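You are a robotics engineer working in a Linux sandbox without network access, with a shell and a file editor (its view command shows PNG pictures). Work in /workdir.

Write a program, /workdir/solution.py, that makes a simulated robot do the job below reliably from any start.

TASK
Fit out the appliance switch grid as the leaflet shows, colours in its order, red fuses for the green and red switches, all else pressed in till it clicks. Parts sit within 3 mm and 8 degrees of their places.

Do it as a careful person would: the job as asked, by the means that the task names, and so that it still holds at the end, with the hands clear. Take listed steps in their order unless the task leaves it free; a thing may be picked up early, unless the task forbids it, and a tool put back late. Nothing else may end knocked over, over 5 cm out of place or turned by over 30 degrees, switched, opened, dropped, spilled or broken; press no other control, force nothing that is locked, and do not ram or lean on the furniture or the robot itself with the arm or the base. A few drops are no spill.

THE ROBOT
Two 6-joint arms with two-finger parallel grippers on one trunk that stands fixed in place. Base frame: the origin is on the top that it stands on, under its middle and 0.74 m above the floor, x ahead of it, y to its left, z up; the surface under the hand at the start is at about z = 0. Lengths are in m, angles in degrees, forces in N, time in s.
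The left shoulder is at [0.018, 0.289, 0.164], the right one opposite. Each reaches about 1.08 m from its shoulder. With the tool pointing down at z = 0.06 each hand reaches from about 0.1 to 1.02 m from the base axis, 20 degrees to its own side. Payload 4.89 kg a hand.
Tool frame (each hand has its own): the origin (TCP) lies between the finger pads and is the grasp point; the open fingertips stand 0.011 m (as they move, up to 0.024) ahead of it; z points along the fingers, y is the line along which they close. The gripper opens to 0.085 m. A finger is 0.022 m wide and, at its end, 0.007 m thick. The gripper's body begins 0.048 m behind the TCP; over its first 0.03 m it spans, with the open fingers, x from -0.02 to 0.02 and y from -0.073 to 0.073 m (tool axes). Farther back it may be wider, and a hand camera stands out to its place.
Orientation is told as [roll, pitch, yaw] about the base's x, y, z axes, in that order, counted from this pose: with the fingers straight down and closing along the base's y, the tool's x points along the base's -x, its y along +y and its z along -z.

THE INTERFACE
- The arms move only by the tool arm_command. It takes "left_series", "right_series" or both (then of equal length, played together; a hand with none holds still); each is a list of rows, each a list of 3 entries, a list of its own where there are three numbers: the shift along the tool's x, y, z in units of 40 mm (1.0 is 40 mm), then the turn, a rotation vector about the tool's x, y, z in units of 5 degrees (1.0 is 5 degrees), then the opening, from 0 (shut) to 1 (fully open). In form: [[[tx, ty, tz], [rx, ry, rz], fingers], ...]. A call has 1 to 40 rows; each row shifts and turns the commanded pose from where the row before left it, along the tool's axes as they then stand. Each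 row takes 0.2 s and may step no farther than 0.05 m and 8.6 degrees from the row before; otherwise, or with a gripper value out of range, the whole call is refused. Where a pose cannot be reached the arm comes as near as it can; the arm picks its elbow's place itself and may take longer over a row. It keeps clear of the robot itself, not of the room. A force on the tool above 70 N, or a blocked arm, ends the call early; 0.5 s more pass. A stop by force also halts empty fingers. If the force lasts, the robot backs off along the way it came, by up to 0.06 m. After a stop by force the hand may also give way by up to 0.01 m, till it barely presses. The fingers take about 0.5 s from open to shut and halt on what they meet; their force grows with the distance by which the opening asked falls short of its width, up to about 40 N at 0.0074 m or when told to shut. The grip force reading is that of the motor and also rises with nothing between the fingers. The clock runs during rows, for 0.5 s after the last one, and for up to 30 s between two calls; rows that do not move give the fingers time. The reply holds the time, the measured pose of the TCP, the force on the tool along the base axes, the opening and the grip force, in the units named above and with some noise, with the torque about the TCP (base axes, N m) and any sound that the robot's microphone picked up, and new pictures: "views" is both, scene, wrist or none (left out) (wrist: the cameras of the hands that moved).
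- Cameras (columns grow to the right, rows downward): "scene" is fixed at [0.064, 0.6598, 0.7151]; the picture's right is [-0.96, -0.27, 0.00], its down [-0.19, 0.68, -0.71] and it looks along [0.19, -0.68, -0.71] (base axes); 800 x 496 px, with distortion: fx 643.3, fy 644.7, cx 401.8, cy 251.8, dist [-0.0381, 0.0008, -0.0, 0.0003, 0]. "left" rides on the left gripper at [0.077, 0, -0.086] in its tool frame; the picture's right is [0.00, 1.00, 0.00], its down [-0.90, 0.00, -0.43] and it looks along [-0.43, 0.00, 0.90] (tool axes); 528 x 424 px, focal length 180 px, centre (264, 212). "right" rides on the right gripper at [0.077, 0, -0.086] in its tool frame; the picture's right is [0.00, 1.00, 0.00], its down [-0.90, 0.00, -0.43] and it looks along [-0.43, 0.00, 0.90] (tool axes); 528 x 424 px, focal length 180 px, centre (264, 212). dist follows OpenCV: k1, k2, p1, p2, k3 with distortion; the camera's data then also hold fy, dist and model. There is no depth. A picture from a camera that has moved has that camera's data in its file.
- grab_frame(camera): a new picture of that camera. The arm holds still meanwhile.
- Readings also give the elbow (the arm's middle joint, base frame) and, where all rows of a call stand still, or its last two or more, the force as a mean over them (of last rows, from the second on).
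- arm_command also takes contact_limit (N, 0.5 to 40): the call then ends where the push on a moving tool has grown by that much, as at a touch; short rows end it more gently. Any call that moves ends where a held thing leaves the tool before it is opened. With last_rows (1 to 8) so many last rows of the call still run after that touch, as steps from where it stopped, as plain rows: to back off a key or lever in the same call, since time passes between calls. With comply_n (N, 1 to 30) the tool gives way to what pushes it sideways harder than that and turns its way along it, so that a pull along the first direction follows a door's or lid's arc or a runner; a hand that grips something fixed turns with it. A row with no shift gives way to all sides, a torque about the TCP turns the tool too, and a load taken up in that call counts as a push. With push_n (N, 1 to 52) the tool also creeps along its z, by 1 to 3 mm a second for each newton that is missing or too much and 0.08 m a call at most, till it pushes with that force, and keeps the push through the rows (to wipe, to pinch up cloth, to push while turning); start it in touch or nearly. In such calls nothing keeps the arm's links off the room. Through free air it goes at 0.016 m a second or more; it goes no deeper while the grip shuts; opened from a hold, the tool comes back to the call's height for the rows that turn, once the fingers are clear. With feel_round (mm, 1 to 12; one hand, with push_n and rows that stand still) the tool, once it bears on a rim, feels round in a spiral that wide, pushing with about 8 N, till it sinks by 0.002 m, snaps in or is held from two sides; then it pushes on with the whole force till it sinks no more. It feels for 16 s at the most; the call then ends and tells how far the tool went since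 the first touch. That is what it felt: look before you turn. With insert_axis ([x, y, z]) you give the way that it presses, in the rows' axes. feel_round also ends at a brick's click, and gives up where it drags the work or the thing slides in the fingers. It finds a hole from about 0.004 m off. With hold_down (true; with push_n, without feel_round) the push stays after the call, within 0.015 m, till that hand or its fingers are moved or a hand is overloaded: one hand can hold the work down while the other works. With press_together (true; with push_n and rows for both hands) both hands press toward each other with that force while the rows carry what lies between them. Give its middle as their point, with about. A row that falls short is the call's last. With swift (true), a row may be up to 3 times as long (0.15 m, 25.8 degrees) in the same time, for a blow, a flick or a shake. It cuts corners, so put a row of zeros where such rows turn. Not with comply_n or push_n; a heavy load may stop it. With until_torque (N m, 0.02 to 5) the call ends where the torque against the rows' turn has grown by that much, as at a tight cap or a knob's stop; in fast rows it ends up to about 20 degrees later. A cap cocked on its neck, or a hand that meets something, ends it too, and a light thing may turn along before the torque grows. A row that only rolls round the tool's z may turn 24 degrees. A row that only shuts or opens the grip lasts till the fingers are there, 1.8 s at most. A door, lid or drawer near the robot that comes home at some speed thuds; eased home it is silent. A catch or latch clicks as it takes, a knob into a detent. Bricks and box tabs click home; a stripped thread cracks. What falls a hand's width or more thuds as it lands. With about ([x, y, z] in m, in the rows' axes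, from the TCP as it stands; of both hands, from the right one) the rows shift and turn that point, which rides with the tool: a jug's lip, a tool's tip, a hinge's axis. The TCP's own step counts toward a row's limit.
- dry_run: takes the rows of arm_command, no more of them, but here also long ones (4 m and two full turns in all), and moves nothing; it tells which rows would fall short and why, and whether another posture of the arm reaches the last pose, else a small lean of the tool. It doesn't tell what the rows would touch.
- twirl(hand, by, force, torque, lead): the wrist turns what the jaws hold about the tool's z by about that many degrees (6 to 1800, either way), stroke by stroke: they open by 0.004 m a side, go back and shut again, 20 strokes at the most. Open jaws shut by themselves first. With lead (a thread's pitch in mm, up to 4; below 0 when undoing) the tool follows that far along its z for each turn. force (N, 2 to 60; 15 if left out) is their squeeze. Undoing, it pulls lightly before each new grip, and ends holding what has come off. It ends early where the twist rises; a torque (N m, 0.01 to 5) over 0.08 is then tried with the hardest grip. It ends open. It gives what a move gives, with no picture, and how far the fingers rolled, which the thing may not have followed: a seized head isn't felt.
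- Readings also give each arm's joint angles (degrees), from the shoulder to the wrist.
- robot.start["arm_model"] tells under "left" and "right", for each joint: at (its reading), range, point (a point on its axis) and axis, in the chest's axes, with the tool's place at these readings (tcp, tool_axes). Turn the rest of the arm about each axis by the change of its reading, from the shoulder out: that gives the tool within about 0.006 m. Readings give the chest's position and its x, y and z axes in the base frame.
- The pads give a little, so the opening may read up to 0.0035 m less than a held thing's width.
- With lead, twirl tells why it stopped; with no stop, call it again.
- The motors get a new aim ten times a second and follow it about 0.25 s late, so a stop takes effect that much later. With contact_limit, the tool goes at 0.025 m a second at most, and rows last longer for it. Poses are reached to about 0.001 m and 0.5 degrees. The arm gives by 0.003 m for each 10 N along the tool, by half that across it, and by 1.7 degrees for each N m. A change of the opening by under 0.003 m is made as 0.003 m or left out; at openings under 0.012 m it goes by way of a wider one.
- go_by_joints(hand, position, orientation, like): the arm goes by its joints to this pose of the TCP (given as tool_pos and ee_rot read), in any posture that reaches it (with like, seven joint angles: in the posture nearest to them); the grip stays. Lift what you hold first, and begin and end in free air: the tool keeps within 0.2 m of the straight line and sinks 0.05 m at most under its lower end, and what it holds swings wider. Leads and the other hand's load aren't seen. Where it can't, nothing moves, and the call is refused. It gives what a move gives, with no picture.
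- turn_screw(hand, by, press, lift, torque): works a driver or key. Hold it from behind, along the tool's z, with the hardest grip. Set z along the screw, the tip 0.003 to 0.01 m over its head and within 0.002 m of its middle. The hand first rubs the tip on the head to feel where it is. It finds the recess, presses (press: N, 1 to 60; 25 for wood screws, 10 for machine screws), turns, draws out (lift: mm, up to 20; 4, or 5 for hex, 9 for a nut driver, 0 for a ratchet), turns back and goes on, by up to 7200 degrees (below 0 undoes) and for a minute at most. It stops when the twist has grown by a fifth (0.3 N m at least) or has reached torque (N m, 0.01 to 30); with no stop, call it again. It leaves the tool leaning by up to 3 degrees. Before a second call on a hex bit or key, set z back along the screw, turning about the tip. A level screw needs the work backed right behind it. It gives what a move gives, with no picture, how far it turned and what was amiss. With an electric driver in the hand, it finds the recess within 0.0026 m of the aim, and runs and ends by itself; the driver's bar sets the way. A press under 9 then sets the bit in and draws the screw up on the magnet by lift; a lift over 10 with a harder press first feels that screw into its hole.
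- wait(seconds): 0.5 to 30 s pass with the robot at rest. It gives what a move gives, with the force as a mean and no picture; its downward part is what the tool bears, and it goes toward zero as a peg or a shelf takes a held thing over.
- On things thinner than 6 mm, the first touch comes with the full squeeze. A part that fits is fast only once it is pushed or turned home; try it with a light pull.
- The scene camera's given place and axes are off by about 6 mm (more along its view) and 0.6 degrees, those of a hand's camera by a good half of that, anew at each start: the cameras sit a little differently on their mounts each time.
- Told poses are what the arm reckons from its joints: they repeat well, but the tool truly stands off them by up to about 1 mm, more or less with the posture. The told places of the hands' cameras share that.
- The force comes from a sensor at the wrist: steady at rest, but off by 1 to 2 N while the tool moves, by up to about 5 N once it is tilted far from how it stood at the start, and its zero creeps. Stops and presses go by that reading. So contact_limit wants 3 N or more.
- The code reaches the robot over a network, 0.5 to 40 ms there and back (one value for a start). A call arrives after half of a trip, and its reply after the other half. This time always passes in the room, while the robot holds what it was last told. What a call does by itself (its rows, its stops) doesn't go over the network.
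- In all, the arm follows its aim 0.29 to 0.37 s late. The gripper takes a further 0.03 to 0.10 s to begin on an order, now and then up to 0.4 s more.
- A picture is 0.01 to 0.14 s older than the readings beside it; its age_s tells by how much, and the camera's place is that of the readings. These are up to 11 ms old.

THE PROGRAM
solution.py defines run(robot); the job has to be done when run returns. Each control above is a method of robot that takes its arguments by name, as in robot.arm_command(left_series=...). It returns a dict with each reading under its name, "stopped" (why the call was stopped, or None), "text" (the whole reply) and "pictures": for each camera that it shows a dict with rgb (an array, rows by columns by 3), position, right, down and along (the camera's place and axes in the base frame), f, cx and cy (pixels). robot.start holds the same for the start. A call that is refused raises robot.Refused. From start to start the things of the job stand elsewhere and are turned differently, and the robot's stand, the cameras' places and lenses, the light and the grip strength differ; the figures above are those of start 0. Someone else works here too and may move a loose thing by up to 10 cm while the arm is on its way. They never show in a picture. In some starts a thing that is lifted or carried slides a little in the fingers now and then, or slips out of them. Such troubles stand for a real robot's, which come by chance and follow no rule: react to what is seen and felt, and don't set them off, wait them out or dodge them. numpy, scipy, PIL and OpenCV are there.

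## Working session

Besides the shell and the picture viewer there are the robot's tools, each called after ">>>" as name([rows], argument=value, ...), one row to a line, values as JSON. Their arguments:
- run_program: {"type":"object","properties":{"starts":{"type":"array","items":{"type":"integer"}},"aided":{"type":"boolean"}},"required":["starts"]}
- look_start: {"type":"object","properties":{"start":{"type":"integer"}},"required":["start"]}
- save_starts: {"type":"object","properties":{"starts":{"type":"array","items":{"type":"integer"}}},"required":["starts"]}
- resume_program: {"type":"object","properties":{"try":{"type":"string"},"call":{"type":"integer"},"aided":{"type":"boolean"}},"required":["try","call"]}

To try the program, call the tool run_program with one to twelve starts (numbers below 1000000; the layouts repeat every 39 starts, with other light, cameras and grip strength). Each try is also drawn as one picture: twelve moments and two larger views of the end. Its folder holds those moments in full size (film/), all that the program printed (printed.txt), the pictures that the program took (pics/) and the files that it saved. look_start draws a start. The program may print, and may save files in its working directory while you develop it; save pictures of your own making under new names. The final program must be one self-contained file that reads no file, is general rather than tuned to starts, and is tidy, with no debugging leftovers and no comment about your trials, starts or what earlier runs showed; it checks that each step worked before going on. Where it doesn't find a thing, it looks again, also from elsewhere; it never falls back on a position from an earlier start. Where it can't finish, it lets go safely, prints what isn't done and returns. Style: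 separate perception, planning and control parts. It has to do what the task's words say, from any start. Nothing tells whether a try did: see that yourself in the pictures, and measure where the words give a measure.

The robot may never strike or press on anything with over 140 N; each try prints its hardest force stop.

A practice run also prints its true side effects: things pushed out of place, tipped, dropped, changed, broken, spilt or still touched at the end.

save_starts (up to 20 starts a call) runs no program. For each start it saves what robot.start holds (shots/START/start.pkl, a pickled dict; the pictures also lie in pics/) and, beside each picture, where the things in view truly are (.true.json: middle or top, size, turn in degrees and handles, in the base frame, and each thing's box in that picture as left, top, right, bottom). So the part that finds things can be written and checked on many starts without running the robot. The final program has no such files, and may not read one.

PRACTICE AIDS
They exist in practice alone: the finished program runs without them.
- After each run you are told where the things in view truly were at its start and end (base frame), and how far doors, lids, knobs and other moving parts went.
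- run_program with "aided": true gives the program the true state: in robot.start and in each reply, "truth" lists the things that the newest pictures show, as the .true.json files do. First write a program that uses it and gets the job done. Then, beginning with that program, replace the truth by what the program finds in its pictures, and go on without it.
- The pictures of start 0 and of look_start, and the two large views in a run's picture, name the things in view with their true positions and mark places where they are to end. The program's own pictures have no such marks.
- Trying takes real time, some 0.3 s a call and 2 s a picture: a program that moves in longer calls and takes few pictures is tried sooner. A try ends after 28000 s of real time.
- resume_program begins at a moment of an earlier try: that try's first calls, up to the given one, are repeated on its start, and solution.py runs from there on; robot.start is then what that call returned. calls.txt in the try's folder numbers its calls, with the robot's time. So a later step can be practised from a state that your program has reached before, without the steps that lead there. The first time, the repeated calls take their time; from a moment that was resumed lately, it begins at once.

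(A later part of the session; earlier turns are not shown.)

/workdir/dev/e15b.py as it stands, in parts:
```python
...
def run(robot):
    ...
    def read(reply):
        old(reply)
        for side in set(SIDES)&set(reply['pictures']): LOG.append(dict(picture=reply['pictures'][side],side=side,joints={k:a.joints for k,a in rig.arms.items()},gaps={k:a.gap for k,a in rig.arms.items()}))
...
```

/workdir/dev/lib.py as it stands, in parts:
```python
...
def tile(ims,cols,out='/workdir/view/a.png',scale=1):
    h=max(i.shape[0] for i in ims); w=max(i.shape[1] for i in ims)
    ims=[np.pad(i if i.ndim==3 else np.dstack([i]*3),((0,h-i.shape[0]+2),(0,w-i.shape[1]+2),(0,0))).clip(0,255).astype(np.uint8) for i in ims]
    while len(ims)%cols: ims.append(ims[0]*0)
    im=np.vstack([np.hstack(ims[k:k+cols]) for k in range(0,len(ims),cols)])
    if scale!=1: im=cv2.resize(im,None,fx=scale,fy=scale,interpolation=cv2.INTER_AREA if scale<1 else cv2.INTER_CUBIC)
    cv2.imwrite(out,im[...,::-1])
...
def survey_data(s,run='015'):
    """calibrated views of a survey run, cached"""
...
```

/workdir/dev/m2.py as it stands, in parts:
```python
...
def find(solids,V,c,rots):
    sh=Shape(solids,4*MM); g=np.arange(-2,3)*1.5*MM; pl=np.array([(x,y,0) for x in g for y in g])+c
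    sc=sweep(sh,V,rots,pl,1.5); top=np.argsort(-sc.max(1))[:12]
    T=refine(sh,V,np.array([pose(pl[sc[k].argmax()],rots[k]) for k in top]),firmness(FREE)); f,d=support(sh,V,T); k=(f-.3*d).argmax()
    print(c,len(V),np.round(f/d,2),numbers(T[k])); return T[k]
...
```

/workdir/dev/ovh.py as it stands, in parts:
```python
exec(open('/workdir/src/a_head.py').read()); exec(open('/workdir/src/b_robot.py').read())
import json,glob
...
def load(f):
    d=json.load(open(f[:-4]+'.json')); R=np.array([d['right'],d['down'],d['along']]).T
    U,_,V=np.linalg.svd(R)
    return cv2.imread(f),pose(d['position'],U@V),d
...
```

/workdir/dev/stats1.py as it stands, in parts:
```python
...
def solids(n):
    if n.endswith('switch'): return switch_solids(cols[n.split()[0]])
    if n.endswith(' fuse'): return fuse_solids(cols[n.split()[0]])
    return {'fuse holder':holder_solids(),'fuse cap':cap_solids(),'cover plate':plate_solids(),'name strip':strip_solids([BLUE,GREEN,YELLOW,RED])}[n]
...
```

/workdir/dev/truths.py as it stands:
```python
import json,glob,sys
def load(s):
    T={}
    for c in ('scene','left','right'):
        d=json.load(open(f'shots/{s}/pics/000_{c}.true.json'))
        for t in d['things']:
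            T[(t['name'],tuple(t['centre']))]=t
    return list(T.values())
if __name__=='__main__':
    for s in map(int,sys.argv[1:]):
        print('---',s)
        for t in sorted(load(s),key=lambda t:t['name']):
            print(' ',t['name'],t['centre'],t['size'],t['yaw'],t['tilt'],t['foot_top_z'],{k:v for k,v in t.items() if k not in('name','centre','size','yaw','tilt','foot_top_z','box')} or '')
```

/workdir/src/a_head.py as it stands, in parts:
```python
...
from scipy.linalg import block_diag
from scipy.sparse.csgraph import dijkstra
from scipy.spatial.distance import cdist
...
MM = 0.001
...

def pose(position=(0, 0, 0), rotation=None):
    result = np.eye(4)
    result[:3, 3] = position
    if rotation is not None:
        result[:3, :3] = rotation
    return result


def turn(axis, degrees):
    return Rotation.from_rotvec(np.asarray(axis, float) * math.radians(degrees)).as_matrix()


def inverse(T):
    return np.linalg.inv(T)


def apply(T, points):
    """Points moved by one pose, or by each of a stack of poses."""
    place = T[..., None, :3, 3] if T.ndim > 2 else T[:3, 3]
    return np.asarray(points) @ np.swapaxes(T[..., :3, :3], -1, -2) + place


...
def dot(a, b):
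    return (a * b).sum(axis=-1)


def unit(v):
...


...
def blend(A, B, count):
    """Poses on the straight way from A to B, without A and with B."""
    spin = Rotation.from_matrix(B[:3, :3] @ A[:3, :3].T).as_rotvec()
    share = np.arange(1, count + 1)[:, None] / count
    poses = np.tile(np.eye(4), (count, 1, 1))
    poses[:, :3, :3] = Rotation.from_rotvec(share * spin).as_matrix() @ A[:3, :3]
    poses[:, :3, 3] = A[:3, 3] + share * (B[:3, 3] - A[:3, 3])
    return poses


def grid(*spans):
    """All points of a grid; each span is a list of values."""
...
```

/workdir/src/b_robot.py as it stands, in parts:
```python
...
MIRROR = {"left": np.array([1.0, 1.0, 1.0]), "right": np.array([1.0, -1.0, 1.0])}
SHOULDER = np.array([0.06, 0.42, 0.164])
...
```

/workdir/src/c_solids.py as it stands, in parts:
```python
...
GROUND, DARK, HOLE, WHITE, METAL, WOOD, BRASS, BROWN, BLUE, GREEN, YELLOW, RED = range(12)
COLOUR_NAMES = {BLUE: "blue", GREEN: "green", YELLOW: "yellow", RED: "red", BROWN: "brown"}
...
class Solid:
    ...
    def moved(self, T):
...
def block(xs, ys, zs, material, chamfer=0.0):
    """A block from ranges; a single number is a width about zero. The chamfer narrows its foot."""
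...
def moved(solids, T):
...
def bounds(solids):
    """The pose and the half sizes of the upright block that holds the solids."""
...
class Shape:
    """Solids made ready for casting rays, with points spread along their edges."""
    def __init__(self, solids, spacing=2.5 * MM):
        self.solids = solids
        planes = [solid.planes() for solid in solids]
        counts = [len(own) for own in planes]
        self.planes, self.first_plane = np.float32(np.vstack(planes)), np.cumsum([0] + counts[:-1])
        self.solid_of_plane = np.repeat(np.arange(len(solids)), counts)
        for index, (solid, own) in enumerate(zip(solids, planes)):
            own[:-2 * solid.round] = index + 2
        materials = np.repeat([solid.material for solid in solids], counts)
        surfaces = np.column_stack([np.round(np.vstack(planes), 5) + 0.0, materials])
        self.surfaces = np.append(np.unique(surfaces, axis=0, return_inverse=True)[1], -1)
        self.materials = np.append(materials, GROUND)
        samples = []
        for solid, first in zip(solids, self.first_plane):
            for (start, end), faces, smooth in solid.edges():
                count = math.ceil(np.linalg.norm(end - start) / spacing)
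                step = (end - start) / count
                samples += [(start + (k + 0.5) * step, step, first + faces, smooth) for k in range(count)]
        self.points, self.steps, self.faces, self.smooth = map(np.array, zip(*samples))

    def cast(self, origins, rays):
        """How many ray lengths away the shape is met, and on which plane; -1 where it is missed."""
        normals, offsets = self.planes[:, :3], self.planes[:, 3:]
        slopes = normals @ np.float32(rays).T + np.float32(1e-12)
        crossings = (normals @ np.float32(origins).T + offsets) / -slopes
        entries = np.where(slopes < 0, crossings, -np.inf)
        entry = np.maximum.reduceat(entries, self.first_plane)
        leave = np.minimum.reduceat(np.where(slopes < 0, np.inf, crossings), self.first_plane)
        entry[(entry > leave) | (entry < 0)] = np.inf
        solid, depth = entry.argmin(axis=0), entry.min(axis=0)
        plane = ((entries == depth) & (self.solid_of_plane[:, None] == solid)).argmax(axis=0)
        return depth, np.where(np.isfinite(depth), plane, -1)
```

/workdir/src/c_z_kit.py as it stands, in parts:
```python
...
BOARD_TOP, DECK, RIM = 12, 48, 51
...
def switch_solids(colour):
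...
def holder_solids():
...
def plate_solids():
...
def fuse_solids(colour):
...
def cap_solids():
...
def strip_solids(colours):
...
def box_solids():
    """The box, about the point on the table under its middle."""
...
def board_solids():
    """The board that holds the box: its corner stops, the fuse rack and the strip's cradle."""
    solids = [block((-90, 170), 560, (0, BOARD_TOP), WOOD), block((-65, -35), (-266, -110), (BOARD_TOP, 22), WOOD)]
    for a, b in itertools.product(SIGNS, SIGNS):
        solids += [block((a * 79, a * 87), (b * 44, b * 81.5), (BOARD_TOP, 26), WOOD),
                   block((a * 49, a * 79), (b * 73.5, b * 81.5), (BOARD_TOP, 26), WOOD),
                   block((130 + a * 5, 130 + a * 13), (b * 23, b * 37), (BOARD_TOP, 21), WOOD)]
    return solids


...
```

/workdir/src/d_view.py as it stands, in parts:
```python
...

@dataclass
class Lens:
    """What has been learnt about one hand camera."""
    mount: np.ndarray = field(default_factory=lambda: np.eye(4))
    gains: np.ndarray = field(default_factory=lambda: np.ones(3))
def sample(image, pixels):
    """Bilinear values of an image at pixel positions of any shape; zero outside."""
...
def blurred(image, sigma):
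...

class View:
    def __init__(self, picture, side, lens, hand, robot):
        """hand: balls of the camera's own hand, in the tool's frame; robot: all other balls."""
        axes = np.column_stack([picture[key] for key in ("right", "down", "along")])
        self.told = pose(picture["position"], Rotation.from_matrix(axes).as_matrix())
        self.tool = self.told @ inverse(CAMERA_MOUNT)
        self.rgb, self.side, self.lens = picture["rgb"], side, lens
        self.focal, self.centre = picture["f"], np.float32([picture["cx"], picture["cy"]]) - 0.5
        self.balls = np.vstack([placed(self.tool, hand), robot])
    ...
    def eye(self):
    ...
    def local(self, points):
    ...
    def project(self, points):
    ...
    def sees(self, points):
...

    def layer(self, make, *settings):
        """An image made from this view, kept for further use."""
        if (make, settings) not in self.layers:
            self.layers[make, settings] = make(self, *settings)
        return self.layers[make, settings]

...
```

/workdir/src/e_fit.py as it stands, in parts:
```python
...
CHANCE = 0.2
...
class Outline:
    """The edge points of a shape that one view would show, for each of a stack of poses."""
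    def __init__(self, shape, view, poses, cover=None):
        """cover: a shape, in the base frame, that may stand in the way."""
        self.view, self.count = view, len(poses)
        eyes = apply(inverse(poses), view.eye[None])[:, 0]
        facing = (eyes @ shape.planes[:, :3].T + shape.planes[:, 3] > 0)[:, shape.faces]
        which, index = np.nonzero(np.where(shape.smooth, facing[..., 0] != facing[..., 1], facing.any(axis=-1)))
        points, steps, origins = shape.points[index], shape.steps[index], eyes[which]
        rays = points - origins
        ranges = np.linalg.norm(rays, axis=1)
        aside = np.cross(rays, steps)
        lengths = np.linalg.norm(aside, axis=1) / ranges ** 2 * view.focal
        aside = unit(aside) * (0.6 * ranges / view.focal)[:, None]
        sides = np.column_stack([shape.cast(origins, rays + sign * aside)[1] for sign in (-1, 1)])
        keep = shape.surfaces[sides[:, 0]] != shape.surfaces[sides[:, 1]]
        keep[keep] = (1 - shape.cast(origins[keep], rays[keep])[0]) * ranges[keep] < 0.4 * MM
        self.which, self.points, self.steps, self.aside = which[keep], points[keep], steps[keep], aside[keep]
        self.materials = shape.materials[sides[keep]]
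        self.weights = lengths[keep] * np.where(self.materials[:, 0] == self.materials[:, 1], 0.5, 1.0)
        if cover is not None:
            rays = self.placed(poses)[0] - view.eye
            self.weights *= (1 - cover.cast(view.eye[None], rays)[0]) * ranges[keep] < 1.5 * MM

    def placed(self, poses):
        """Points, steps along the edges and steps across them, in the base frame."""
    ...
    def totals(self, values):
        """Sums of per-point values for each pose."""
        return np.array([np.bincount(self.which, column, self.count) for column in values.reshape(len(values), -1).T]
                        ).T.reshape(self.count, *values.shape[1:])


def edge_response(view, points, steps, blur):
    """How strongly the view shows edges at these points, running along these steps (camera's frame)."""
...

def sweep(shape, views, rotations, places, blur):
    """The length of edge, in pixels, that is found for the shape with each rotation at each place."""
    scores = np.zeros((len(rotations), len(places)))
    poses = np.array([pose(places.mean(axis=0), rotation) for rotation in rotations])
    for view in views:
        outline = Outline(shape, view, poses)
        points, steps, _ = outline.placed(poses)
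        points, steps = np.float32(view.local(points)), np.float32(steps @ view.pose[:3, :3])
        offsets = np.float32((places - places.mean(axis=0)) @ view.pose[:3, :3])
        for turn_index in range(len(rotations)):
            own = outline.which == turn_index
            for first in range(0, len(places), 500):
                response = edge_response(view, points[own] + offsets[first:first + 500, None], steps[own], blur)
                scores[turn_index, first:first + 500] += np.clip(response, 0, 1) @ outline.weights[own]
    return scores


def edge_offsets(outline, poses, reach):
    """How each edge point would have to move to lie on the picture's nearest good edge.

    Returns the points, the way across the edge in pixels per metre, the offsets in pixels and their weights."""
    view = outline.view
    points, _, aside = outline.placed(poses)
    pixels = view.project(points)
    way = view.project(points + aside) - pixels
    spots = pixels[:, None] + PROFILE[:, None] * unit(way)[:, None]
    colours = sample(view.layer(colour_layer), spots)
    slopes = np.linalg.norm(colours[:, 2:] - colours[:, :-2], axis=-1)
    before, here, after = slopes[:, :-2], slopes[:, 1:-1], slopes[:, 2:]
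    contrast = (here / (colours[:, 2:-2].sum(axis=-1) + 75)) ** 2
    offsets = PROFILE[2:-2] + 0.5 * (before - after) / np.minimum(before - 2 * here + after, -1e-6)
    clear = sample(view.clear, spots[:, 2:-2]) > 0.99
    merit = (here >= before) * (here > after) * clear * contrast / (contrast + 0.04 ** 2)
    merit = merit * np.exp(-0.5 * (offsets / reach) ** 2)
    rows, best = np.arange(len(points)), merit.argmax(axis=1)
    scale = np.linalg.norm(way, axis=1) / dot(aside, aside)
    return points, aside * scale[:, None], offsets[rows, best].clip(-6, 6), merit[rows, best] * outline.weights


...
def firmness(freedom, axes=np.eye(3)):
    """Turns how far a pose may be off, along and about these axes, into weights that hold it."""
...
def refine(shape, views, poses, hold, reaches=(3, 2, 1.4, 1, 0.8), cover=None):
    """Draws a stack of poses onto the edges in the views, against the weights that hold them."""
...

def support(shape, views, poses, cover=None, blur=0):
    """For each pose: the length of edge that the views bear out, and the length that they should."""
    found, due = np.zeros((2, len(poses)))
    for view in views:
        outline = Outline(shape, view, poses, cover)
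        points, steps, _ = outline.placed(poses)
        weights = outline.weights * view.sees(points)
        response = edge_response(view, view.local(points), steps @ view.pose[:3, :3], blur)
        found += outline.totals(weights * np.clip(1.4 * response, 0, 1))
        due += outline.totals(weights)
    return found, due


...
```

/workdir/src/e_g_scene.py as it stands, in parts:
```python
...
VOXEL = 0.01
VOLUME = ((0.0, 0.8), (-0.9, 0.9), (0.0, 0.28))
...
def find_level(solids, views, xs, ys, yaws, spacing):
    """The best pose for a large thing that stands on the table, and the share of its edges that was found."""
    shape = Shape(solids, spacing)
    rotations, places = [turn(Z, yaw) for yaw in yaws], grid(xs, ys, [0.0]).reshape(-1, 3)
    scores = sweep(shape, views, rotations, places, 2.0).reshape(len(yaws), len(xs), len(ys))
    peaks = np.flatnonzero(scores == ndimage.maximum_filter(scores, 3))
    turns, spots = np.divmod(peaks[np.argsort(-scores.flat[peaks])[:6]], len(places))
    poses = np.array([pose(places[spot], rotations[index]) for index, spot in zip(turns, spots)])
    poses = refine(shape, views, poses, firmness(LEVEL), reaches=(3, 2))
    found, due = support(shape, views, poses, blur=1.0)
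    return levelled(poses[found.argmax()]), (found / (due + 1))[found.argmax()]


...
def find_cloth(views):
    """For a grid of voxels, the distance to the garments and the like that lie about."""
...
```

View /workdir/view/a.png

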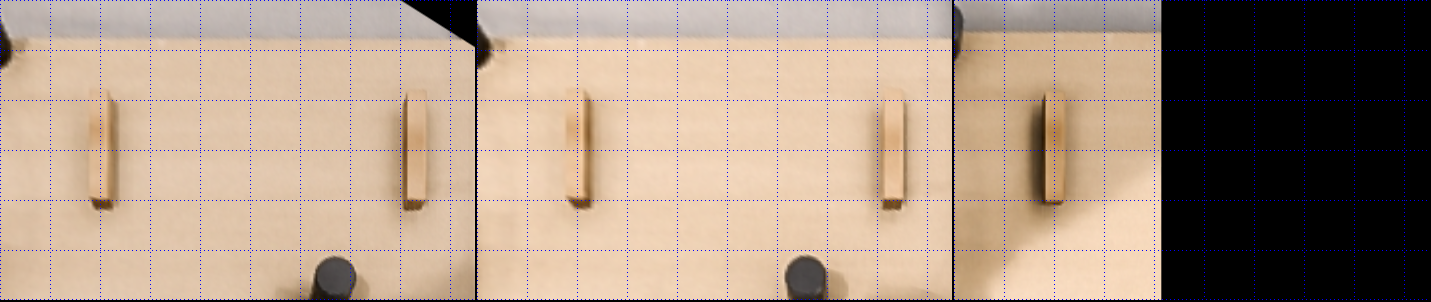

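```bash
cd /workdir && python - <<'E'
s=open('src/c_z_kit.py').read()
s=s.replace('''    """The board that holds the box: its corner stops, the fuse rack and the strip's cradle."""''','''    """The board that holds the box: the fuse rack, corner stops, the strip's cradle and the plates' battens."""''')
s=s.replace('''(BOARD_TOP, 21), WOOD)]
    return solids
''','''(BOARD_TOP, 21), WOOD),
                   block((98, 142), (a * 200 + b * 59, a * 200 + b * 67), (BOARD_TOP, 19), WOOD)]
    return solids + [block((-53.5, -46.5), (y - 3.5, y + 3.5), (22, 22.1), HOLE) for y in range(-251, -120, 42)]
''')
open('src/c_z_kit.py','w').write(s)

s=open('src/d_view.py').read()
s=s.replace('''

@dataclass
class Lens:''','''
# Per material, the usual range of: log of the grey level, log of red over green, log of blue over green.
TONES = np.array([ranges for _, ranges in sorted({
    GROUND: ((0, 6), (-9, 9), (-9, 9)),
    DARK: ((0, 4.3), (-0.07, 0.1), (-0.1, 0.1)),
    HOLE: ((0, 4.0), (-0.15, 0.15), (-0.15, 0.15)),
    WHITE: ((5.3, 6), (-0.04, 0.04), (-0.06, 0.04)),
    METAL: ((4.4, 6), (-0.06, 0.2), (-0.3, 0.08)),
    WOOD: ((0, 6), (0.03, 0.25), (-0.45, -0.08)),
    BRASS: ((0, 6), (0, 0.4), (-1.5, 0)),
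    BROWN: ((0, 4.6), (0.28, 0.65), (-0.9, -0.35)),
    BLUE: ((0, 6), (-1.4, -0.25), (0.2, 0.7)),
    GREEN: ((0, 6), (-0.9, -0.2), (-0.7, -0.12)),
    YELLOW: ((4.2, 6), (0.1, 0.3), (-3, -0.6)),
    RED: ((0, 6), (0.6, 2), (-0.6, 0))}.items())], np.float32)
TONE_SLACK = np.float32([0.45, 0.1, 0.12])


@dataclass
class Lens:''',1)
s=s.replace('''class View:''','''def likeness(colours, materials):
    """From 0 to 1, how well white-balanced colours go with these materials."""
    red, green, blue = np.moveaxis(np.log(colours + 8), -1, 0)
    tones = np.stack([(red + green + blue) / 3, red - green, blue - green], axis=-1)
    excess = (tones - np.clip(tones, TONES[materials, :, 0], TONES[materials, :, 1])) / TONE_SLACK
    return 1 / (1 + dot(excess, excess))


class View:''',1)
s=s.replace('''    def layer(self, make''','''    def colours(self, points):
        return sample(self.layer(colour_layer), self.project(points))

    def layer(self, make''',1)
open('src/d_view.py','w').write(s)

s=open('src/a_head.py').read()
s=s.replace("from scipy.sparse.csgraph","from scipy.sparse import csr_matrix\nfrom scipy.sparse.csgraph")
s=s.replace('''    result = np.eye(4)
    result[:3, 3] = position
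    if rotation is not None:
        result[:3, :3] = rotation
    return result
''','''    """One pose, or a stack of them if positions or rotations are stacked."""
    stack = np.broadcast_shapes(np.shape(position)[:-1], np.shape(rotation)[:-2])
    result = np.tile(np.eye(4), stack + (1, 1))
    result[..., :3, 3], result[..., :3, :3] = position, rotation
    return result
''').replace("rotation=None):","rotation=np.eye(3)):")
s=s.replace('''    poses = np.tile(np.eye(4), (count, 1, 1))
    poses[:, :3, :3] = Rotation.from_rotvec(share * spin).as_matrix() @ A[:3, :3]
    poses[:, :3, 3] = A[:3, 3] + share * (B[:3, 3] - A[:3, 3])
    return poses
''','''    return pose(A[:3, 3] + share * (B[:3, 3] - A[:3, 3]), Rotation.from_rotvec(share * spin).as_matrix() @ A[:3, :3])
''')
open('src/a_head.py','w').write(s)

s=open('src/e_fit.py').read()
s=s.replace('''        if cover is not None:
            rays = self.placed(poses)[0] - view.eye''','''        self.sums = csr_matrix((np.ones(keep.sum(), np.float32), (self.which, np.arange(keep.sum()))),
                               shape=(len(poses), keep.sum()))
        if cover is not None:
            rays = self.placed(poses)[0] - view.eye''')
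s=s.replace("self.view, self.count = view, len(poses)","self.view = view")
s=s.replace('''        return np.array([np.bincount(self.which, column, self.count) for column in values.reshape(len(values), -1).T]
                        ).T.reshape(self.count, *values.shape[1:])''','''        return (self.sums @ values.reshape(len(values), math.prod(values.shape[1:]))).reshape(-1, *values.shape[1:])''')
a=s.index('def sweep'); b=s.index('def edge_offsets')
s=s[:a]+'''def sweep(shape, views, rotations, places, blur):
    """The length of edge, in pixels and beyond chance, that is found for each rotation at each of its places."""
    places = np.broadcast_to(places, (len(rotations), *places.shape[-2:]))
    poses, scores = pose(places.mean(axis=1), rotations), np.zeros(places.shape[:2])
    for view in views:
        outline = Outline(shape, view, poses)
        points, steps, _ = outline.placed(poses)
        points, steps = np.float32(view.local(points)), np.float32(steps @ view.pose[:3, :3])
        offsets = np.float32((places - poses[:, None, :3, 3]) @ view.pose[:3, :3])
        batch = 1 + 60000 // (len(points) + 1)
        for some in (slice(first, first + batch) for first in range(0, places.shape[1], batch)):
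            response = edge_response(view, points[:, None] + offsets[outline.which, some], steps[:, None], blur)
            scores[:, some] += outline.totals((np.clip(response, 0, 1) - CHANCE) * outline.weights[:, None])
    return scores


'''+s[b:]
s=s.replace('''        points, steps, _ = outline.placed(poses)
        weights = outline.weights * view.sees(points)
        response = edge_response(view, view.local(points), steps @ view.pose[:3, :3], blur)
        found += outline.totals(weights * np.clip(1.4 * response, 0, 1))
''','''        points, steps, aside = outline.placed(poses)
        weights = outline.weights * view.sees(points)
        response = edge_response(view, view.local(points), steps @ view.pose[:3, :3], blur)
        beside = view.colours(points[:, None] + np.array([[-2.2], [2.2]]) * aside[:, None])
        tone = np.sqrt(likeness(beside, outline.materials).prod(axis=1)) if toned else 1
        found += outline.totals(weights * tone * np.clip(1.4 * response, 0, 1))
''').replace("def support(shape, views, poses, cover=None, blur=0):","def support(shape, views, poses, cover=None, blur=0, toned=True):")
open('src/e_fit.py','w').write(s)
s=open('src/e_g_scene.py').read()
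s=s.replace("blur=1.0)","blur=1.0, toned=False)").replace("poses = np.array([pose(places[spot], rotations[index]) for index, spot in zip(turns, spots)])\n    poses = refine(shape, views, poses, firmness","poses = refine(shape, views, pose(places[spots], rotations[turns]), firmness").replace("rotations, places = [turn(Z, yaw) for yaw in yaws],","rotations, places = np.array([turn(Z, yaw) for yaw in yaws]),")
open('src/e_g_scene.py','w').write(s)
E
cat > src/c_zz_kinds.py <<'E'
@dataclass(eq=False)
class Kind:
    """One sort of part: its solids, the ways it may lie, and a spot of a telling material inside it."""
    name: str
    solids: list
    tilts: tuple
    spins: tuple
    material: int
    mark: tuple = (0, 0, 0)

    def __post_init__(self):
        self.shape, self.rough = Shape(self.solids), Shape(self.solids, 6 * MM)
        self.half = bounds(self.solids)[1]
        self.radius = np.linalg.norm(self.half)
        self.mark = np.array(self.mark) * MM
        corners = [solid.rims.reshape(-1, 3) for solid in self.solids if solid.material not in (HOLE, BRASS)]
        self.skin = np.unique(np.vstack(corners + [Shape(self.solids, 14 * MM).points]).round(3), axis=0)
        yaws = np.linspace(0, 360, max(18, round(self.radius / 0.0014)), endpoint=False)
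        self.rotations = np.array([turn(Z, yaw) @ turn(Y, tilt) @ turn(Z, spin) for tilt in self.tilts
                                   for spin in (self.spins if tilt % 180 else [0]) for yaw in yaws])


def module_kind(name, solids, material, mark):
    return Kind(name, solids, (0, 30, 62, 86, 110, 145, 180), np.arange(0, 180, 22.5), material, mark)


SWITCHES = {colour: module_kind(COLOUR_NAMES[colour] + " switch", switch_solids(colour), colour, (0, 0, 19))
            for colour in (BLUE, GREEN, YELLOW, RED)}
HOLDER = module_kind("fuse holder", holder_solids(), DARK, (0, 0, 0))
PLATE = Kind("cover plate", plate_solids(), (0,), (0,), WHITE)
FUSES = {colour: Kind(COLOUR_NAMES[colour] + " fuse", fuse_solids(colour), (0, 60, 90), (0,), colour)
         for colour in (RED, BROWN)}
CAP = Kind("fuse cap", cap_solids(), (0, 50, 90, 130, 180), (0,), DARK)


def strip_kind(colours):
    return Kind("name strip", strip_solids(colours), (0, 90, 180), (0, 180), WHITE, (0, 0, 4))
E
cat > src/e_h_parts.py <<'E'
# ----------------------------------------------------------------------------
# Perception: the loose parts
# ----------------------------------------------------------------------------

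FLIPS = pose(rotation=np.array([np.eye(3)] + [turn(axis, 180) for axis in (X, Y, Z)]))
LOOSE = np.array([4 * MM] * 3 + [15.0] * 3)
CONVINCING, DOUBTFUL = 0.36, 0.24


class Surroundings:
    """What is known to be there: it bears the parts, and may hide them."""
    STEP, CORNER = 2 * MM, np.array([-0.2, -1.0])

    def __init__(self, solids):
        self.solids = solids
        heights = np.zeros((1000, 600), np.float32)
        for solid in sorted(solids, key=lambda solid: solid.rims[..., 2].max()):
            outline = np.int32(16 * (solid.rims.reshape(-1, 3)[:, :2] - self.CORNER) / self.STEP)
            top = BOARD_TOP * MM if solid.material == HOLE else solid.rims[..., 2].max()
            cv2.fillConvexPoly(heights, cv2.convexHull(outline), float(top), shift=4)
        self.heights = cv2.erode(heights, np.ones((3, 3)))

    def floor(self, points):
        return sample(self.heights, (points[..., :2] - self.CORNER) / self.STEP)

    def dropped(self, kind, rotations, places):
        """The heights at which the part comes to rest, for each rotation at each of its places."""
        skins = np.float32(kind.skin @ np.swapaxes(rotations, 1, 2))
        return np.array([(self.floor(own[:, None] + skin) - skin[:, 2]).max(axis=1)
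                         for own, skin in zip(np.float32(places), skins)])

    def cover(self, spot):
        near = [solid for solid in self.solids if np.all(solid.rims.min(axis=(0, 1)) < spot + 0.13)
                and np.all(solid.rims.max(axis=(0, 1)) > spot - 0.13) and solid.material != HOLE]
        return Shape(near or self.solids[:1], 1.0)


def best_views(views, spot, size, cover, count):
    """The views that show a spot largest and whole, from unlike directions."""
    around = spot + size * grid([-1, 0, 1], [-1, 0, 1], [0]).reshape(-1, 3)
    rays = np.array([spot - view.eye for view in views])
    shown = [(view.sees(around) & (cover.cast(view.eye[None], around - view.eye)[0] > 0.9)).mean() for view in views]
    merits, chosen = np.square(shown) * np.clip(-unit(rays)[:, 2], 0, 0.7) / dot(rays, rays), []
    while len(chosen) < count and merits.max() > 0.5:
        best = merits.argmax()
        chosen.append(views[best])
        merits = merits * np.clip(np.linalg.norm(unit(rays) - unit(rays[best]), axis=1) / 0.6, 0.4, 1)
        merits[best] = 0
    return chosen


def polish(kind, views, poses, cover, hold=firmness(LOOSE)):
    """Fits the part from each of these poses. Returns the best fit and the share of it that the views bear out."""
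    poses = refine(kind.shape, views, poses, hold, cover=cover)
    found, due = support(kind.shape, views, poses, cover)
    shares = found / (due + 0.25 * due.max() + 10)
    return poses[shares.argmax()], shares.max()


def locate(kind, views, spot, reach, around):
    """The best pose, however the part may lie, with its mark within reach of a spot; and its share."""
    cover = around.cover(spot)
    views = best_views(views, spot, 0.7 * kind.radius, cover, 6)
    if not views:
        return pose(spot), 0.0
    step = np.clip(kind.radius / 8, 2 * MM, 4 * MM)
    offsets = grid(*[np.arange(-round(reach / step), round(reach / step) + 1) * step] * 2, [0.0]).reshape(-1, 3)
    places = spot + offsets[np.linalg.norm(offsets, axis=1) < reach + step / 2] - (kind.rotations @ kind.mark)[:, None]
    places[..., 2] = around.dropped(kind, kind.rotations, places)
    scores = sweep(kind.rough, views[:3], kind.rotations, places, step / (3 * MM))
    turns = np.argsort(-scores.max(axis=1))[:12]
    starts = pose(places[turns, scores[turns].argmax(axis=1)], kind.rotations[turns])
    return polish(kind, views, polish(kind, views, starts, cover)[0] @ FLIPS, cover)


def promise_map(kind, views, places, around):
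    """For a grid of places, how much the views look like the kind's mark there rather than all around."""
    best, ground = 0, around.floor(places)
    for height in np.linspace(kind.half.min(), kind.half[2] + kind.mark[2], 3):
        points, sums = places + (ground + height)[..., None] * Z, np.full((2, *ground.shape), 0.02)
        for view in views:
            rays = points - view.eye
            weights = view.sees(points) * (unit(rays)[..., 2] < -0.6) * (0.04 / dot(rays, rays)) ** 2
            seen = weights > 0
            sums[0, seen] += weights[seen] * likeness(view.colours(points[seen]), kind.material)
            sums[1] += weights
        best = np.maximum(best, (sums[0] - 0.02) / sums[1])
    core = max(kind.half.min() if kind.material in COLOUR_NAMES else np.median(kind.half), 4 * MM) / (6 * MM)
    return blurred(best, core) - 0.7 * blurred(best, 3 * core)


def footprint(kind, T, points, margin):
    """Whether points lie within the part's outline, as seen from above."""
    outline = cv2.convexHull(np.float32(apply(T, kind.skin)[:, :2]))[:, 0]
    outward = unit(np.roll(outline, -1, axis=0) - outline) @ [[0, -1], [1, 0]]
    return (points[..., :2] @ outward.T - dot(outline, outward)).max(axis=-1) < margin


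def search(kind, count, views, low, high, solids, taken, tries):
    """Looks between two corners for so many parts of a kind, away from those taken. Returns poses and shares."""
    around = Surroundings(solids)
    places = grid(*(np.arange(a, b, 3 * MM) for a, b in zip(low, high)), [0.0])[:, :, 0]
    promise, reach, finds = promise_map(kind, views, places, around), np.clip(0.4 * kind.radius, 6 * MM, 30 * MM), []
    for other, T in taken:
        promise[footprint(other, T, places, 2 * MM)] = 0
    for _ in range(tries):
        spot = places[np.unravel_index(promise.argmax(), promise.shape)]
        if promise.max() < 0.03 or sum(share > CONVINCING for _, share in finds) == count:
            break
        promise[np.linalg.norm(places - spot, axis=-1) < 1.3 * reach] = 0
        spot = spot + (around.floor(spot) + kind.half[2]) * Z
        T, share = locate(kind, views, spot, reach, around)
        while share > DOUBTFUL * 0.7 and np.linalg.norm((apply(T, kind.mark) - spot)[:2]) > 0.5 * reach:
            spot = apply(T, kind.mark)
            T, share = max((T, share), locate(kind, views, spot, reach, around), key=lambda find: find[1])
        if DEBUG: print('   ', kind.name, (spot * 1000).round(), round(share, 2))
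        if share > DOUBTFUL and not any(footprint(other, U, T[:3, 3], MM) for other, U in taken):
            rivals = [find for find in finds if footprint(kind, find[0], T[:3, 3], kind.half.min() / 2)]
            if all(share > rival[1] for rival in rivals):
                finds = [find for find in finds if not any(find is rival for rival in rivals)] + [(T, share)]
            promise[footprint(kind, T, places, 2 * MM) & (share > CONVINCING)] = 0
    return sorted(finds, key=lambda find: -find[1])[:count]
DEBUG = False
E
cat > dev/t10.py <<'E'
from lib import *
import lib
lib.DEBUG='-d' in sys.argv
STRIP=strip_kind([BLUE,GREEN,YELLOW,RED])
KINDS=[(PLATE,2),(STRIP,1)]+[(k,1) for k in SWITCHES.values()]+[(HOLDER,4),(CAP,4),(FUSES[RED],2),(FUSES[BROWN],2)]
for s in [int(a) for a in sys.argv[1:] if a.isdigit()]:
    V,B,L=survey_data(s); so=moved(box_solids()+board_solids(),B); taken=[]; T=truths.load(s%39); out=[]
    for k,n in KINDS:
        t=time.time(); F=search(k,n,V[10:],B[:2,3]+(-0.2,-0.4),(L[0,3],B[1,3]+0.4),so,taken,6+3*n); txt=''
        for U,q in F:
            taken.append((k,U)); so=so+moved(k.solids,U)
            e=min(T,key=lambda t:np.linalg.norm(t['centre']-U[:3,3])); d=np.linalg.norm(e['centre']-U[:3,3])*1000; tilt=np.degrees(np.arccos(U[2,2]))
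            same=e['name'].split()[-1]==k.name.split()[-1] and e['name'].split()[0]==k.name.split()[0]
            dt=abs(tilt-e.get('tilt',0)); dt=min(dt,180-dt) if 'fuse'==k.name[-4:] or k is PLATE else dt
            txt+=f' {q:.2f}'+('?' if d>25 else '' if d<3.2 and same and dt<6 else f'(!{d:.0f},{tilt:.0f}/{e.get("tilt")})')
        out.append(f'{k.name[0]}{k.name.split()[-1][:3]} {time.time()-t:.0f}s'+txt+' MISS'*(n-len(F)))
    print(s,' | '.join(out),flush=True)
    pickle.dump([(k.name,U) for k,U in taken],open(f'/workdir/dev/found{s}.pkl','wb'))
E
time python dev/t10.py 78 -d
```

```text
    cover plate [294.  13.  56.] 0.17
    cover plate [ 159. -377.    5.] 0.07
    cover plate [534. 358.   5.] 0.08
    cover plate [ 534. -320.    5.] 0.07
    cover plate [244. -40.  54.] 0.21
    cover plate [ 498. -305.    5.] 0.1
    cover plate [ 156. -338.    5.] 0.07
    cover plate [513. 325.   5.] 0.11
    cover plate [ 165. -212.    5.] 0.08
    cover plate [ 410. -240.   26.] 0.61
    cover plate [ 168. -251.    5.] 0.06
    cover plate [ 159. -173.    5.] 0.08
    name strip [393. 223.  32.] 0.08
    name strip [426. 223.  32.] 0.1
    name strip [393.  97.  32.] 0.1
    name strip [426.  97.  32.] 0.13
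    name strip [480.   2.  11.] 0.27
    name strip [390. 187.  25.] 0.13
    name strip [387. 157.  25.] 0.13
    name strip [390. 127.  25.] 0.1
    name strip [480.  25.  11.] 0.26
    blue switch [459. 340.  22.] 0.13
    blue switch [327. 358.  22.] 0.07
    blue switch [ 228. -365.   22.] 0.15
    blue switch [345. 358.  22.] 0.07
    blue switch [462. 358.  22.] 0.12
    blue switch [ 222. -383.   22.] 0.08
    blue switch [363. 358.  22.] 0.07
    blue switch [441. 343.  22.] 0.12
    blue switch [414. 343.  22.] 0.12
    green switch [ 153. -122.   22.] 0.4
    yellow switch [243. 223.  34.] 0.37
    red switch [180.  46.  22.] 0.35
    red switch [ 534. -200.   22.] 0.15
    red switch [195.  37.  22.] 0.07
    red switch [ 240. -164.   34.] 0.07
    red switch [ 240. -290.   34.] 0.06
    red switch [177.  48.  15.] 0.37
    fuse holder [186. 151.  19.] 0.41
    fuse holder [318. 121.  31.] 0.35
    fuse holder [336. -77.  67.] 0.16
    fuse holder [180. 136.  19.] 0.15
    fuse holder [ 192. -440.   19.] 0.14
    fuse holder [ 347. -344.   18.] 0.19
    fuse holder [ 90. 334.  19.] 0.13
    fuse holder [ 190. -412.   21.] 0.18
    fuse holder [172. -24.  13.] 0.41
    fuse holder [107. 363.  24.] 0.38
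    fuse holder [319. 125.  25.] 0.35
    fuse holder [ 190. -412.   21.] 0.18
    fuse holder [ 426. -341.   19.] 0.16
    fuse holder [108. 340.  19.] 0.12
    fuse holder [486. -65.  19.] 0.17
    fuse holder [ 186. -104.   19.] 0.11
    fuse holder [184. 220.  20.] 0.39
    fuse cap [487. -64.  11.] 0.44
    fuse cap [ 90. 337.   9.] 0.16
    fuse cap [330. -78.  56.] 0.32
    fuse cap [342.   7.  57.] 0.16
    fuse cap [455. 337.   9.] 0.18
    fuse cap [ 309. -245.   21.] 0.38
    fuse cap [ 273. -233.   21.] 0.37
    fuse cap [329.  -3.  54.] 0.22
    fuse cap [ 130. -431.    7.] 0.47
    red fuse [ 240. -167.   24.] 0.34
    red fuse [ 240. -290.   24.] 0.27
    red fuse [186.  49.  12.] 0.13
    red fuse [174.  40.  12.] 0.12
    red fuse [ 240. -206.   24.] 0.07
    red fuse [ 240. -248.   24.] 0.21
    red fuse [ 243. -158.   32.] 0.13
    red fuse [ 528. -188.   12.] 0.15
    red fuse [ 534. -212.   12.] 0.1
    red fuse [276.  13.  63.] 0.16
    red fuse [ 240. -291.   29.] 0.3
    red fuse [ 534. -221.   12.] 0.11
    brown fuse [ 240. -209.   24.] 0.34
    brown fuse [ 240. -251.   24.] 0.35
    brown fuse [ 243. -170.   25.] 0.12
    brown fuse [420. -68.  24.] 0.16
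    brown fuse [423. -11.  24.] 0.13
    brown fuse [408. -71.  26.] 0.13
    brown fuse [ 243. -149.   24.] 0.16
    brown fuse [ 229. -163.   24.] 0.21
    brown fuse [ 241. -310.   23.] 0.22
    brown fuse [408.  -8.  26.] 0.15
    brown fuse [ 237. -296.   34.] 0.14
    brown fuse [ 252. -149.   24.] 0.11
78 cpla 41s 0.61? MISS | nstr 29s 0.27? | bswi 25s MISS | gswi 3s 0.40 | yswi 3s 0.37 | rswi 19s 0.37 | fhol 84s 0.41 0.41 0.39 0.38? | fcap 5s 0.47? 0.44 0.38 0.37 | rfus 4s 0.34 0.30(!4,4/0) | bfus 5s 0.35(!4,177/0) 0.34(!3,178/0)
real	3m38.452s
user	3m26.348s
sys	0m7.525s
```

```bash
cd /workdir && cat > dev/t11.py <<'E'
from lib import *
import cProfile,pstats
V,B,L=survey_data(78); A=Surroundings(moved(box_solids()+board_solids(),B))
locate(HOLDER,V[10:],np.array([.186,.151,.019]),.012,A)
cProfile.run("print(locate(HOLDER,V[10:],np.array([.186,.151,.019]),.012,A)[1])",'/tmp/p')
pstats.Stats('/tmp/p').sort_stats('cumtime').print_stats(14)
print(len(HOLDER.skin),len(HOLDER.rough.points),len(HOLDER.shape.points),len(HOLDER.rough.planes))
E
python dev/t11.py | grep -v "^$" | cut -c1-130
```

```text
0.4069091030520524
Tue Dec 29 01:52:37 2026    /tmp/p
         82697 function calls in 3.140 seconds
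   Ordered by: cumulative time
   List reduced from 281 to 14 due to restriction <14>
   ncalls  tottime  percall  cumtime  percall filename:lineno(function)
        1    0.000    0.000    3.140    3.140 {built-in method builtins.exec}
        1    0.000    0.000    3.140    3.140 <string>:1(<module>)
        1    0.002    0.002    3.140    3.140 /workdir/src/e_h_parts.py:60(locate)
        1    0.160    0.160    2.054    2.054 /workdir/src/e_fit.py:57(sweep)
       51    0.091    0.002    1.911    0.037 /workdir/src/e_fit.py:14(__init__)
      233    0.684    0.003    1.718    0.007 /workdir/src/c_solids.py:87(cast)
      466    0.922    0.002    0.922    0.002 {method 'reduceat' of 'numpy.ufunc' objects}
        2    0.000    0.000    0.845    0.422 /workdir/src/e_h_parts.py:52(polish)
        2    0.026    0.013    0.727    0.364 /workdir/src/e_fit.py:113(refine)
      120    0.125    0.001    0.357    0.003 /workdir/src/e_fit.py:73(edge_offsets)
      147    0.035    0.000    0.339    0.002 /workdir/src/e_fit.py:49(edge_response)
        1    0.097    0.097    0.232    0.232 /workdir/src/e_h_parts.py:26(dropped)
      443    0.204    0.000    0.204    0.000 /workdir/src/d_view.py:72(pixels)
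     1367    0.021    0.000    0.175    0.000 /workdir/src/d_view.py:29(sample)
198 320 678 52
```

```bash
cd /workdir && python - <<'E'
s=open('src/c_solids.py').read()
a=s.index("        normals, offsets = self.planes[:, :3], self.planes[:, 3:]")
s=s[:a]+'''        origins, rays = np.float32(origins).T, np.float32(rays).T
        depth, plane = np.full(rays.shape[1], np.inf, np.float32), np.full(rays.shape[1], -1)
        for first, planes in zip(self.first_plane, np.split(self.planes, self.first_plane[1:])):
            slopes = planes[:, :3] @ rays + np.float32(1e-12)
            crossings = (planes[:, :3] @ origins + planes[:, 3:]) / -slopes
            beyond = np.copysign(np.float32(np.inf), slopes)
            entries = np.minimum(crossings, -beyond)
            entry, leave = entries.max(axis=0), np.maximum(crossings, -beyond).min(axis=0)
            hit = np.flatnonzero((entry > 0) & (entry <= leave) & (entry < depth))
            depth[hit], plane[hit] = entry[hit], first + entries[:, hit].argmax(axis=0)
        return depth, plane
'''
s=s.replace("        self.solid_of_plane = np.repeat(np.arange(len(solids)), counts)\n","")
open('src/c_solids.py','w').write(s)
s=open('src/c_zz_kinds.py').read()
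s=s.replace('''        self.shape, self.rough = Shape(self.solids), Shape(self.solids, 6 * MM)
''','''        plain = [solid for solid in self.solids if solid.material not in (HOLE, BRASS)]
        self.shape, self.rough = Shape(self.solids), Shape(plain, 7 * MM)
''').replace('''        corners = [solid.rims.reshape(-1, 3) for solid in self.solids if solid.material not in (HOLE, BRASS)]
        self.skin = np.unique(np.vstack(corners + [Shape(self.solids, 14 * MM).points]).round(3), axis=0)
''','''        corners = [solid.rims.reshape(-1, 3) for solid in plain]
        self.skin = np.unique(np.vstack(corners + [Shape(plain, 14 * MM).points]).round(3), axis=0)
''').replace('PLATE = Kind("cover plate", plate_solids(), (0,), (0,), WHITE)','PLATE = Kind("cover plate", plate_solids(), (0,), (0,), WHITE, (0, 63, 0))')
open('src/c_zz_kinds.py','w').write(s)
E
python dev/t11.py | grep -v "^$" | cut -c1-130
```

```text
0.4071158662384358
Tue Dec 29 01:53:02 2026    /tmp/p
         126654 function calls in 1.484 seconds
   Ordered by: cumulative time
   List reduced from 286 to 14 due to restriction <14>
   ncalls  tottime  percall  cumtime  percall filename:lineno(function)
        1    0.000    0.000    1.484    1.484 {built-in method builtins.exec}
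        1    0.000    0.000    1.484    1.484 <string>:1(<module>)
        1    0.002    0.002    1.484    1.484 /workdir/src/e_h_parts.py:60(locate)
        2    0.000    0.000    0.665    0.333 /workdir/src/e_h_parts.py:52(polish)
        1    0.132    0.132    0.662    0.662 /workdir/src/e_fit.py:57(sweep)
        2    0.027    0.013    0.589    0.295 /workdir/src/e_fit.py:113(refine)
       51    0.067    0.001    0.427    0.008 /workdir/src/e_fit.py:14(__init__)
      120    0.129    0.001    0.367    0.003 /workdir/src/e_fit.py:73(edge_offsets)
      233    0.217    0.001    0.281    0.001 /workdir/src/c_solids.py:86(cast)
      147    0.029    0.000    0.275    0.002 /workdir/src/e_fit.py:49(edge_response)
     5969    0.179    0.000    0.179    0.000 {method 'reduce' of 'numpy.ufunc' objects}
      443    0.165    0.000    0.165    0.000 /workdir/src/d_view.py:72(pixels)
     1367    0.020    0.000    0.150    0.000 /workdir/src/d_view.py:29(sample)
        1    0.057    0.057    0.141    0.141 /workdir/src/e_h_parts.py:26(dropped)
118 174 678 24
```

```bash
cd /workdir && python - <<'E'
s=open('src/c_zz_kinds.py').read()
s=s.replace("    material: int\n    mark: tuple = (0, 0, 0)\n","    material: int\n    reach: float\n    mark: tuple = (0, 0, 0)\n")
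s=s.replace("22.5), material, mark)","22.5), material, 12 * MM, mark)").replace("WHITE, (0, 63, 0))","WHITE, 75 * MM)").replace("(0,), colour)","(0,), colour, 8 * MM)").replace("(0,), DARK)","(0,), DARK, 6 * MM)").replace("WHITE, (0, 0, 4))","WHITE, 52 * MM, (0, 0, 4))")
open('src/c_zz_kinds.py','w').write(s)
s=open('src/e_h_parts.py').read()
s=s.replace(" and solid.material != HOLE]","]")
s=s.replace("found / (due + 0.25 * due.max() + 10)","found / (0.8 * due + 0.2 * due.max() + 10)")
s=s.replace("core = max(kind.half.min() if kind.material in COLOUR_NAMES else np.median(kind.half), 4 * MM) / (6 * MM)","core = kind.half.min() / (5 * MM)")
s=s.replace("CONVINCING, DOUBTFUL = 0.36, 0.24","CONVINCING, DOUBTFUL = 0.38, 0.28")
a=s.index('def search')
s=s[:a]+'''def search(kind, count, views, places, allowed, around, tries):
    """Looks for so many parts of a kind at the allowed places of a grid. Returns their poses and shares."""
    promise, finds = promise_map(kind, views, places, around) * allowed, []
    for _ in range(tries):
        if promise.max() < 0.03 or sum(share > CONVINCING for _, share in finds) == count:
            break
        spot = places[np.unravel_index(promise.argmax(), promise.shape)]
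        promise[np.linalg.norm(places - spot, axis=-1) < max(0.7 * kind.reach, 1.3 * kind.half.min())] = 0
        T, share = locate(kind, views, spot + (around.floor(spot) + kind.half[2]) * Z, kind.reach, around)
        if share > 0.7 * DOUBTFUL and np.linalg.norm((apply(T, kind.mark) - spot)[:2]) > 0.7 * kind.reach:
            T, share = max((T, share), locate(kind, views, apply(T, kind.mark), kind.reach, around),
                           key=lambda find: find[1])
        if DEBUG: print('   ', kind.name, (spot * 1000).round(), (T[:3, 3] * 1000).round(), round(share, 2))
        rivals = [footprint(kind, other, T[:3, 3], kind.half.min() / 2) for other, _ in finds]
        free = allowed.flat[np.linalg.norm((places - T[:3, 3])[..., :2], axis=-1).argmin()]
        if free and share > max([DOUBTFUL] + [find[1] for find, rival in zip(finds, rivals) if rival]):
            finds = [find for find, rival in zip(finds, rivals) if not rival] + [(T, share)]
            promise[footprint(kind, T, places, 2 * MM) & (share > CONVINCING)] = 0
    return sorted(finds, key=lambda find: -find[1])[:count]
DEBUG = False
'''
open('src/e_h_parts.py','w').write(s)
s=open('src/e_fit.py').read()
s=s.replace('''        beside = view.colours(points[:, None] + np.array([[-2.2], [2.2]]) * aside[:, None])
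        tone = np.sqrt(likeness(beside, outline.materials).prod(axis=1)) if toned else 1
''','''        beside = points[:, None] + np.array([[-2.2], [2.2]]) * aside[:, None]
        tone = np.sqrt(likeness(view.colours(beside), outline.materials).prod(axis=1)) if toned else 1
        if cover is not None:
            behind = cover.surfaces[cover.cast(view.eye[None], beside.reshape(-1, 3) - view.eye)[1]]
            weights *= np.where(behind[::2] == behind[1::2], 1, 0.2)
''')
open('src/e_fit.py','w').write(s)
E
cat > dev/t10.py <<'E'
from lib import *
import lib
lib.DEBUG='-d' in sys.argv
STRIP=strip_kind([BLUE,GREEN,YELLOW,RED])
KINDS=[(PLATE,2),(STRIP,1)]+[(k,1) for k in SWITCHES.values()]+[(HOLDER,4),(CAP,4),(FUSES[RED],2),(FUSES[BROWN],2)]
for s in [int(a) for a in sys.argv[1:] if a.isdigit()]:
    V,B,L=survey_data(s); so=moved(box_solids()+board_solids(),B); taken=[]; T=truths.load(s%39); out=[]
    P=grid(np.arange(B[0,3]-0.2,L[0,3]+0.02,.003),np.arange(B[1,3]-.42,B[1,3]+.42,.003),[0.])[:,:,0]
    C=find_cloth(V[:10]); ok=ndimage.map_coordinates(C,np.moveaxis((P+0.02*Z-np.array(VOLUME)[:,0])/VOXEL,-1,0),order=1)>-0.004
    for m in MIRROR.values(): ok&=np.linalg.norm((P-SHOULDER*m)[...,:2],axis=-1)>0.095
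    ok&=(apply(inverse(L),P.reshape(-1,3))[:,0]<0).reshape(ok.shape)
    for k,n in KINDS:
        t=time.time(); F=search(k,n,V[10:],P,ok,Surroundings(so),6+3*n); txt=''
        for U,q in F:
            taken.append((k,U)); so=so+moved(k.solids,U); ok&=~footprint(k,U,P,2*MM)
            e=min(T,key=lambda t:np.linalg.norm(t['centre']-U[:3,3])); d=np.linalg.norm(e['centre']-U[:3,3])*1000; tilt=np.degrees(np.arccos(U[2,2]))
            same=e['name'].split()[-1]==k.name.split()[-1] and e['name'].split()[0]==k.name.split()[0]
            dt=abs(tilt-e.get('tilt',0)); dt=min(dt,180-dt) if 'fuse'==k.name[-4:] or k is PLATE else dt
            txt+=f' {q:.2f}'+('?' if d>25 else '' if d<3.2 and same and dt<6 else f'(!{d:.0f},{tilt:.0f}/{e.get("tilt")})')
        out.append(f'{k.name[0]}{k.name.split()[-1][:3]} {time.time()-t:.0f}s'+txt+' MISS'*(n-len(F)))
    print(s,' | '.join(out),flush=True)
    pickle.dump([(k.name,U) for k,U in taken],open(f'/workdir/dev/found{s}.pkl','wb'))
E
time (python dev/t10.py 78 79 92 93 94 & python dev/t10.py 98 103 104 115; wait)
```

```text
98 cpla 16s 0.67? 0.64 | nstr 19s 0.38? | bswi 11s 0.42 | gswi 2s 0.44 | yswi 2s 0.43 | rswi 2s 0.43 | fhol 37s 0.53 0.40 MISS MISS | fcap 5s 0.65 0.55 0.47 0.43? | rfus 6s 0.32(!5,5/0) MISS | bfus 6s 0.39(!6,1/0) 0.37(!5,4/0)
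78 cpla 16s 0.76? 0.62? | nstr 38s 0.30? | bswi 16s MISS | gswi 2s 0.50 | yswi 2s 0.46 | rswi 3s 0.44 | fhol 41s 0.51 0.44 MISS MISS | fcap 6s 0.56 0.51 0.47 0.46 | rfus 4s 0.36(!3,2/0) MISS | bfus 5s 0.34(!3,177/0) MISS
103 cpla 18s 0.79? 0.72 | nstr 34s MISS | bswi 14s 0.42 | gswi 4s 0.48 | yswi 7s 0.48 | rswi 4s 0.44 | fhol 32s 0.52 0.48? 0.47 MISS | fcap 2s 0.71 0.65 0.58 0.48 | rfus 4s 0.33 0.32(!4,175/0) | bfus 3s 0.40(!4,1/0) 0.38(!4,5/0)
79 cpla 18s 0.73 0.69 | nstr 15s 0.40 | bswi 15s MISS | gswi 2s 0.40 | yswi 2s 0.53 | rswi 2s 0.45 | fhol 31s 0.44 0.38 MISS MISS | fcap 8s 0.61 0.56 0.32? 0.29? | rfus 4s 0.34? 0.30? | bfus 4s 0.37? 0.35?
104 cpla 16s 0.70 0.59 | nstr 11s 0.56 | bswi 14s MISS | gswi 2s 0.45 | yswi 2s 0.39 | rswi 2s 0.52 | fhol 32s 0.57 0.48 0.47 MISS | fcap 8s 0.73 0.47 0.28? MISS | rfus 4s 0.31? MISS | bfus 1s 0.42? 0.39?
92 cpla 16s 0.73 0.66 | nstr 29s 0.44? | bswi 14s 0.32 | gswi 2s 0.44 | yswi 16s 0.31 | rswi 19s 0.34 | fhol 30s 0.50 0.43 0.36 0.34 | fcap 7s 0.45 0.40 0.32? MISS | rfus 4s 0.37? 0.35 | bfus 3s 0.42 0.41?
115 cpla 12s 0.74 0.70 | nstr 11s 0.46 | bswi 3s 0.45 | gswi 2s 0.39 | yswi 2s 0.39 | rswi 2s 0.46 | fhol 30s 0.50 0.45 0.41 MISS | fcap 3s 0.65 0.52 0.48 0.43 | rfus 5s 0.34? MISS | bfus 4s 0.38? 0.36?
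93 cpla 15s 0.71? 0.64? | nstr 18s 0.41? | bswi 14s MISS | gswi 4s 0.39 | yswi 2s 0.50 | rswi 2s 0.39 | fhol 13s 0.52 0.48 0.46 0.41 | fcap 6s 0.63 0.62 0.45 0.28? | rfus 4s 0.33 0.30 | bfus 1s 0.39 0.38
94 cpla 15s 0.73? 0.69 | nstr 30s MISS | bswi 15s MISS | gswi 2s 0.43 | yswi 2s 0.43 | rswi 2s 0.42 | fhol 31s 0.50 0.48 0.44 0.29(!3,86/87) | fcap 3s 0.59? 0.56 0.44 0.39 | rfus 4s 0.31(!5,2/0) MISS | bfus 4s 0.33 0.32(!5,2/0)
real	9m23.728s
user	15m35.689s
sys	0m2.874s
```

```bash
cd /workdir && cat > dev/t12.py <<'E'
from lib import *
STRIP=strip_kind([BLUE,GREEN,YELLOW,RED]); ims=[]
for s in (78,103):
    V,B,L=survey_data(s); so=moved(box_solids()+board_solids(),B); A=Surroundings(so)
    P=grid(np.arange(B[0,3]-0.2,L[0,3]+0.02,.003),np.arange(B[1,3]-.42,B[1,3]+.42,.003),[0.])[:,:,0]
    C=find_cloth(V[:10]); ok=ndimage.map_coordinates(C,np.moveaxis((P+0.02*Z-np.array(VOLUME)[:,0])/VOXEL,-1,0),order=1)>-0.004
    for k in (HOLDER,SWITCHES[BLUE],STRIP,CAP):
        m=promise_map(k,V[10:],P,A); im=np.dstack([m*600+40]*3); im[~ok]*=(1,.5,.5); ims.append(im[::-1,::-1])
tile(ims,2,scale=2.2)
E
python dev/t12.py
```

```text
(no output)
```

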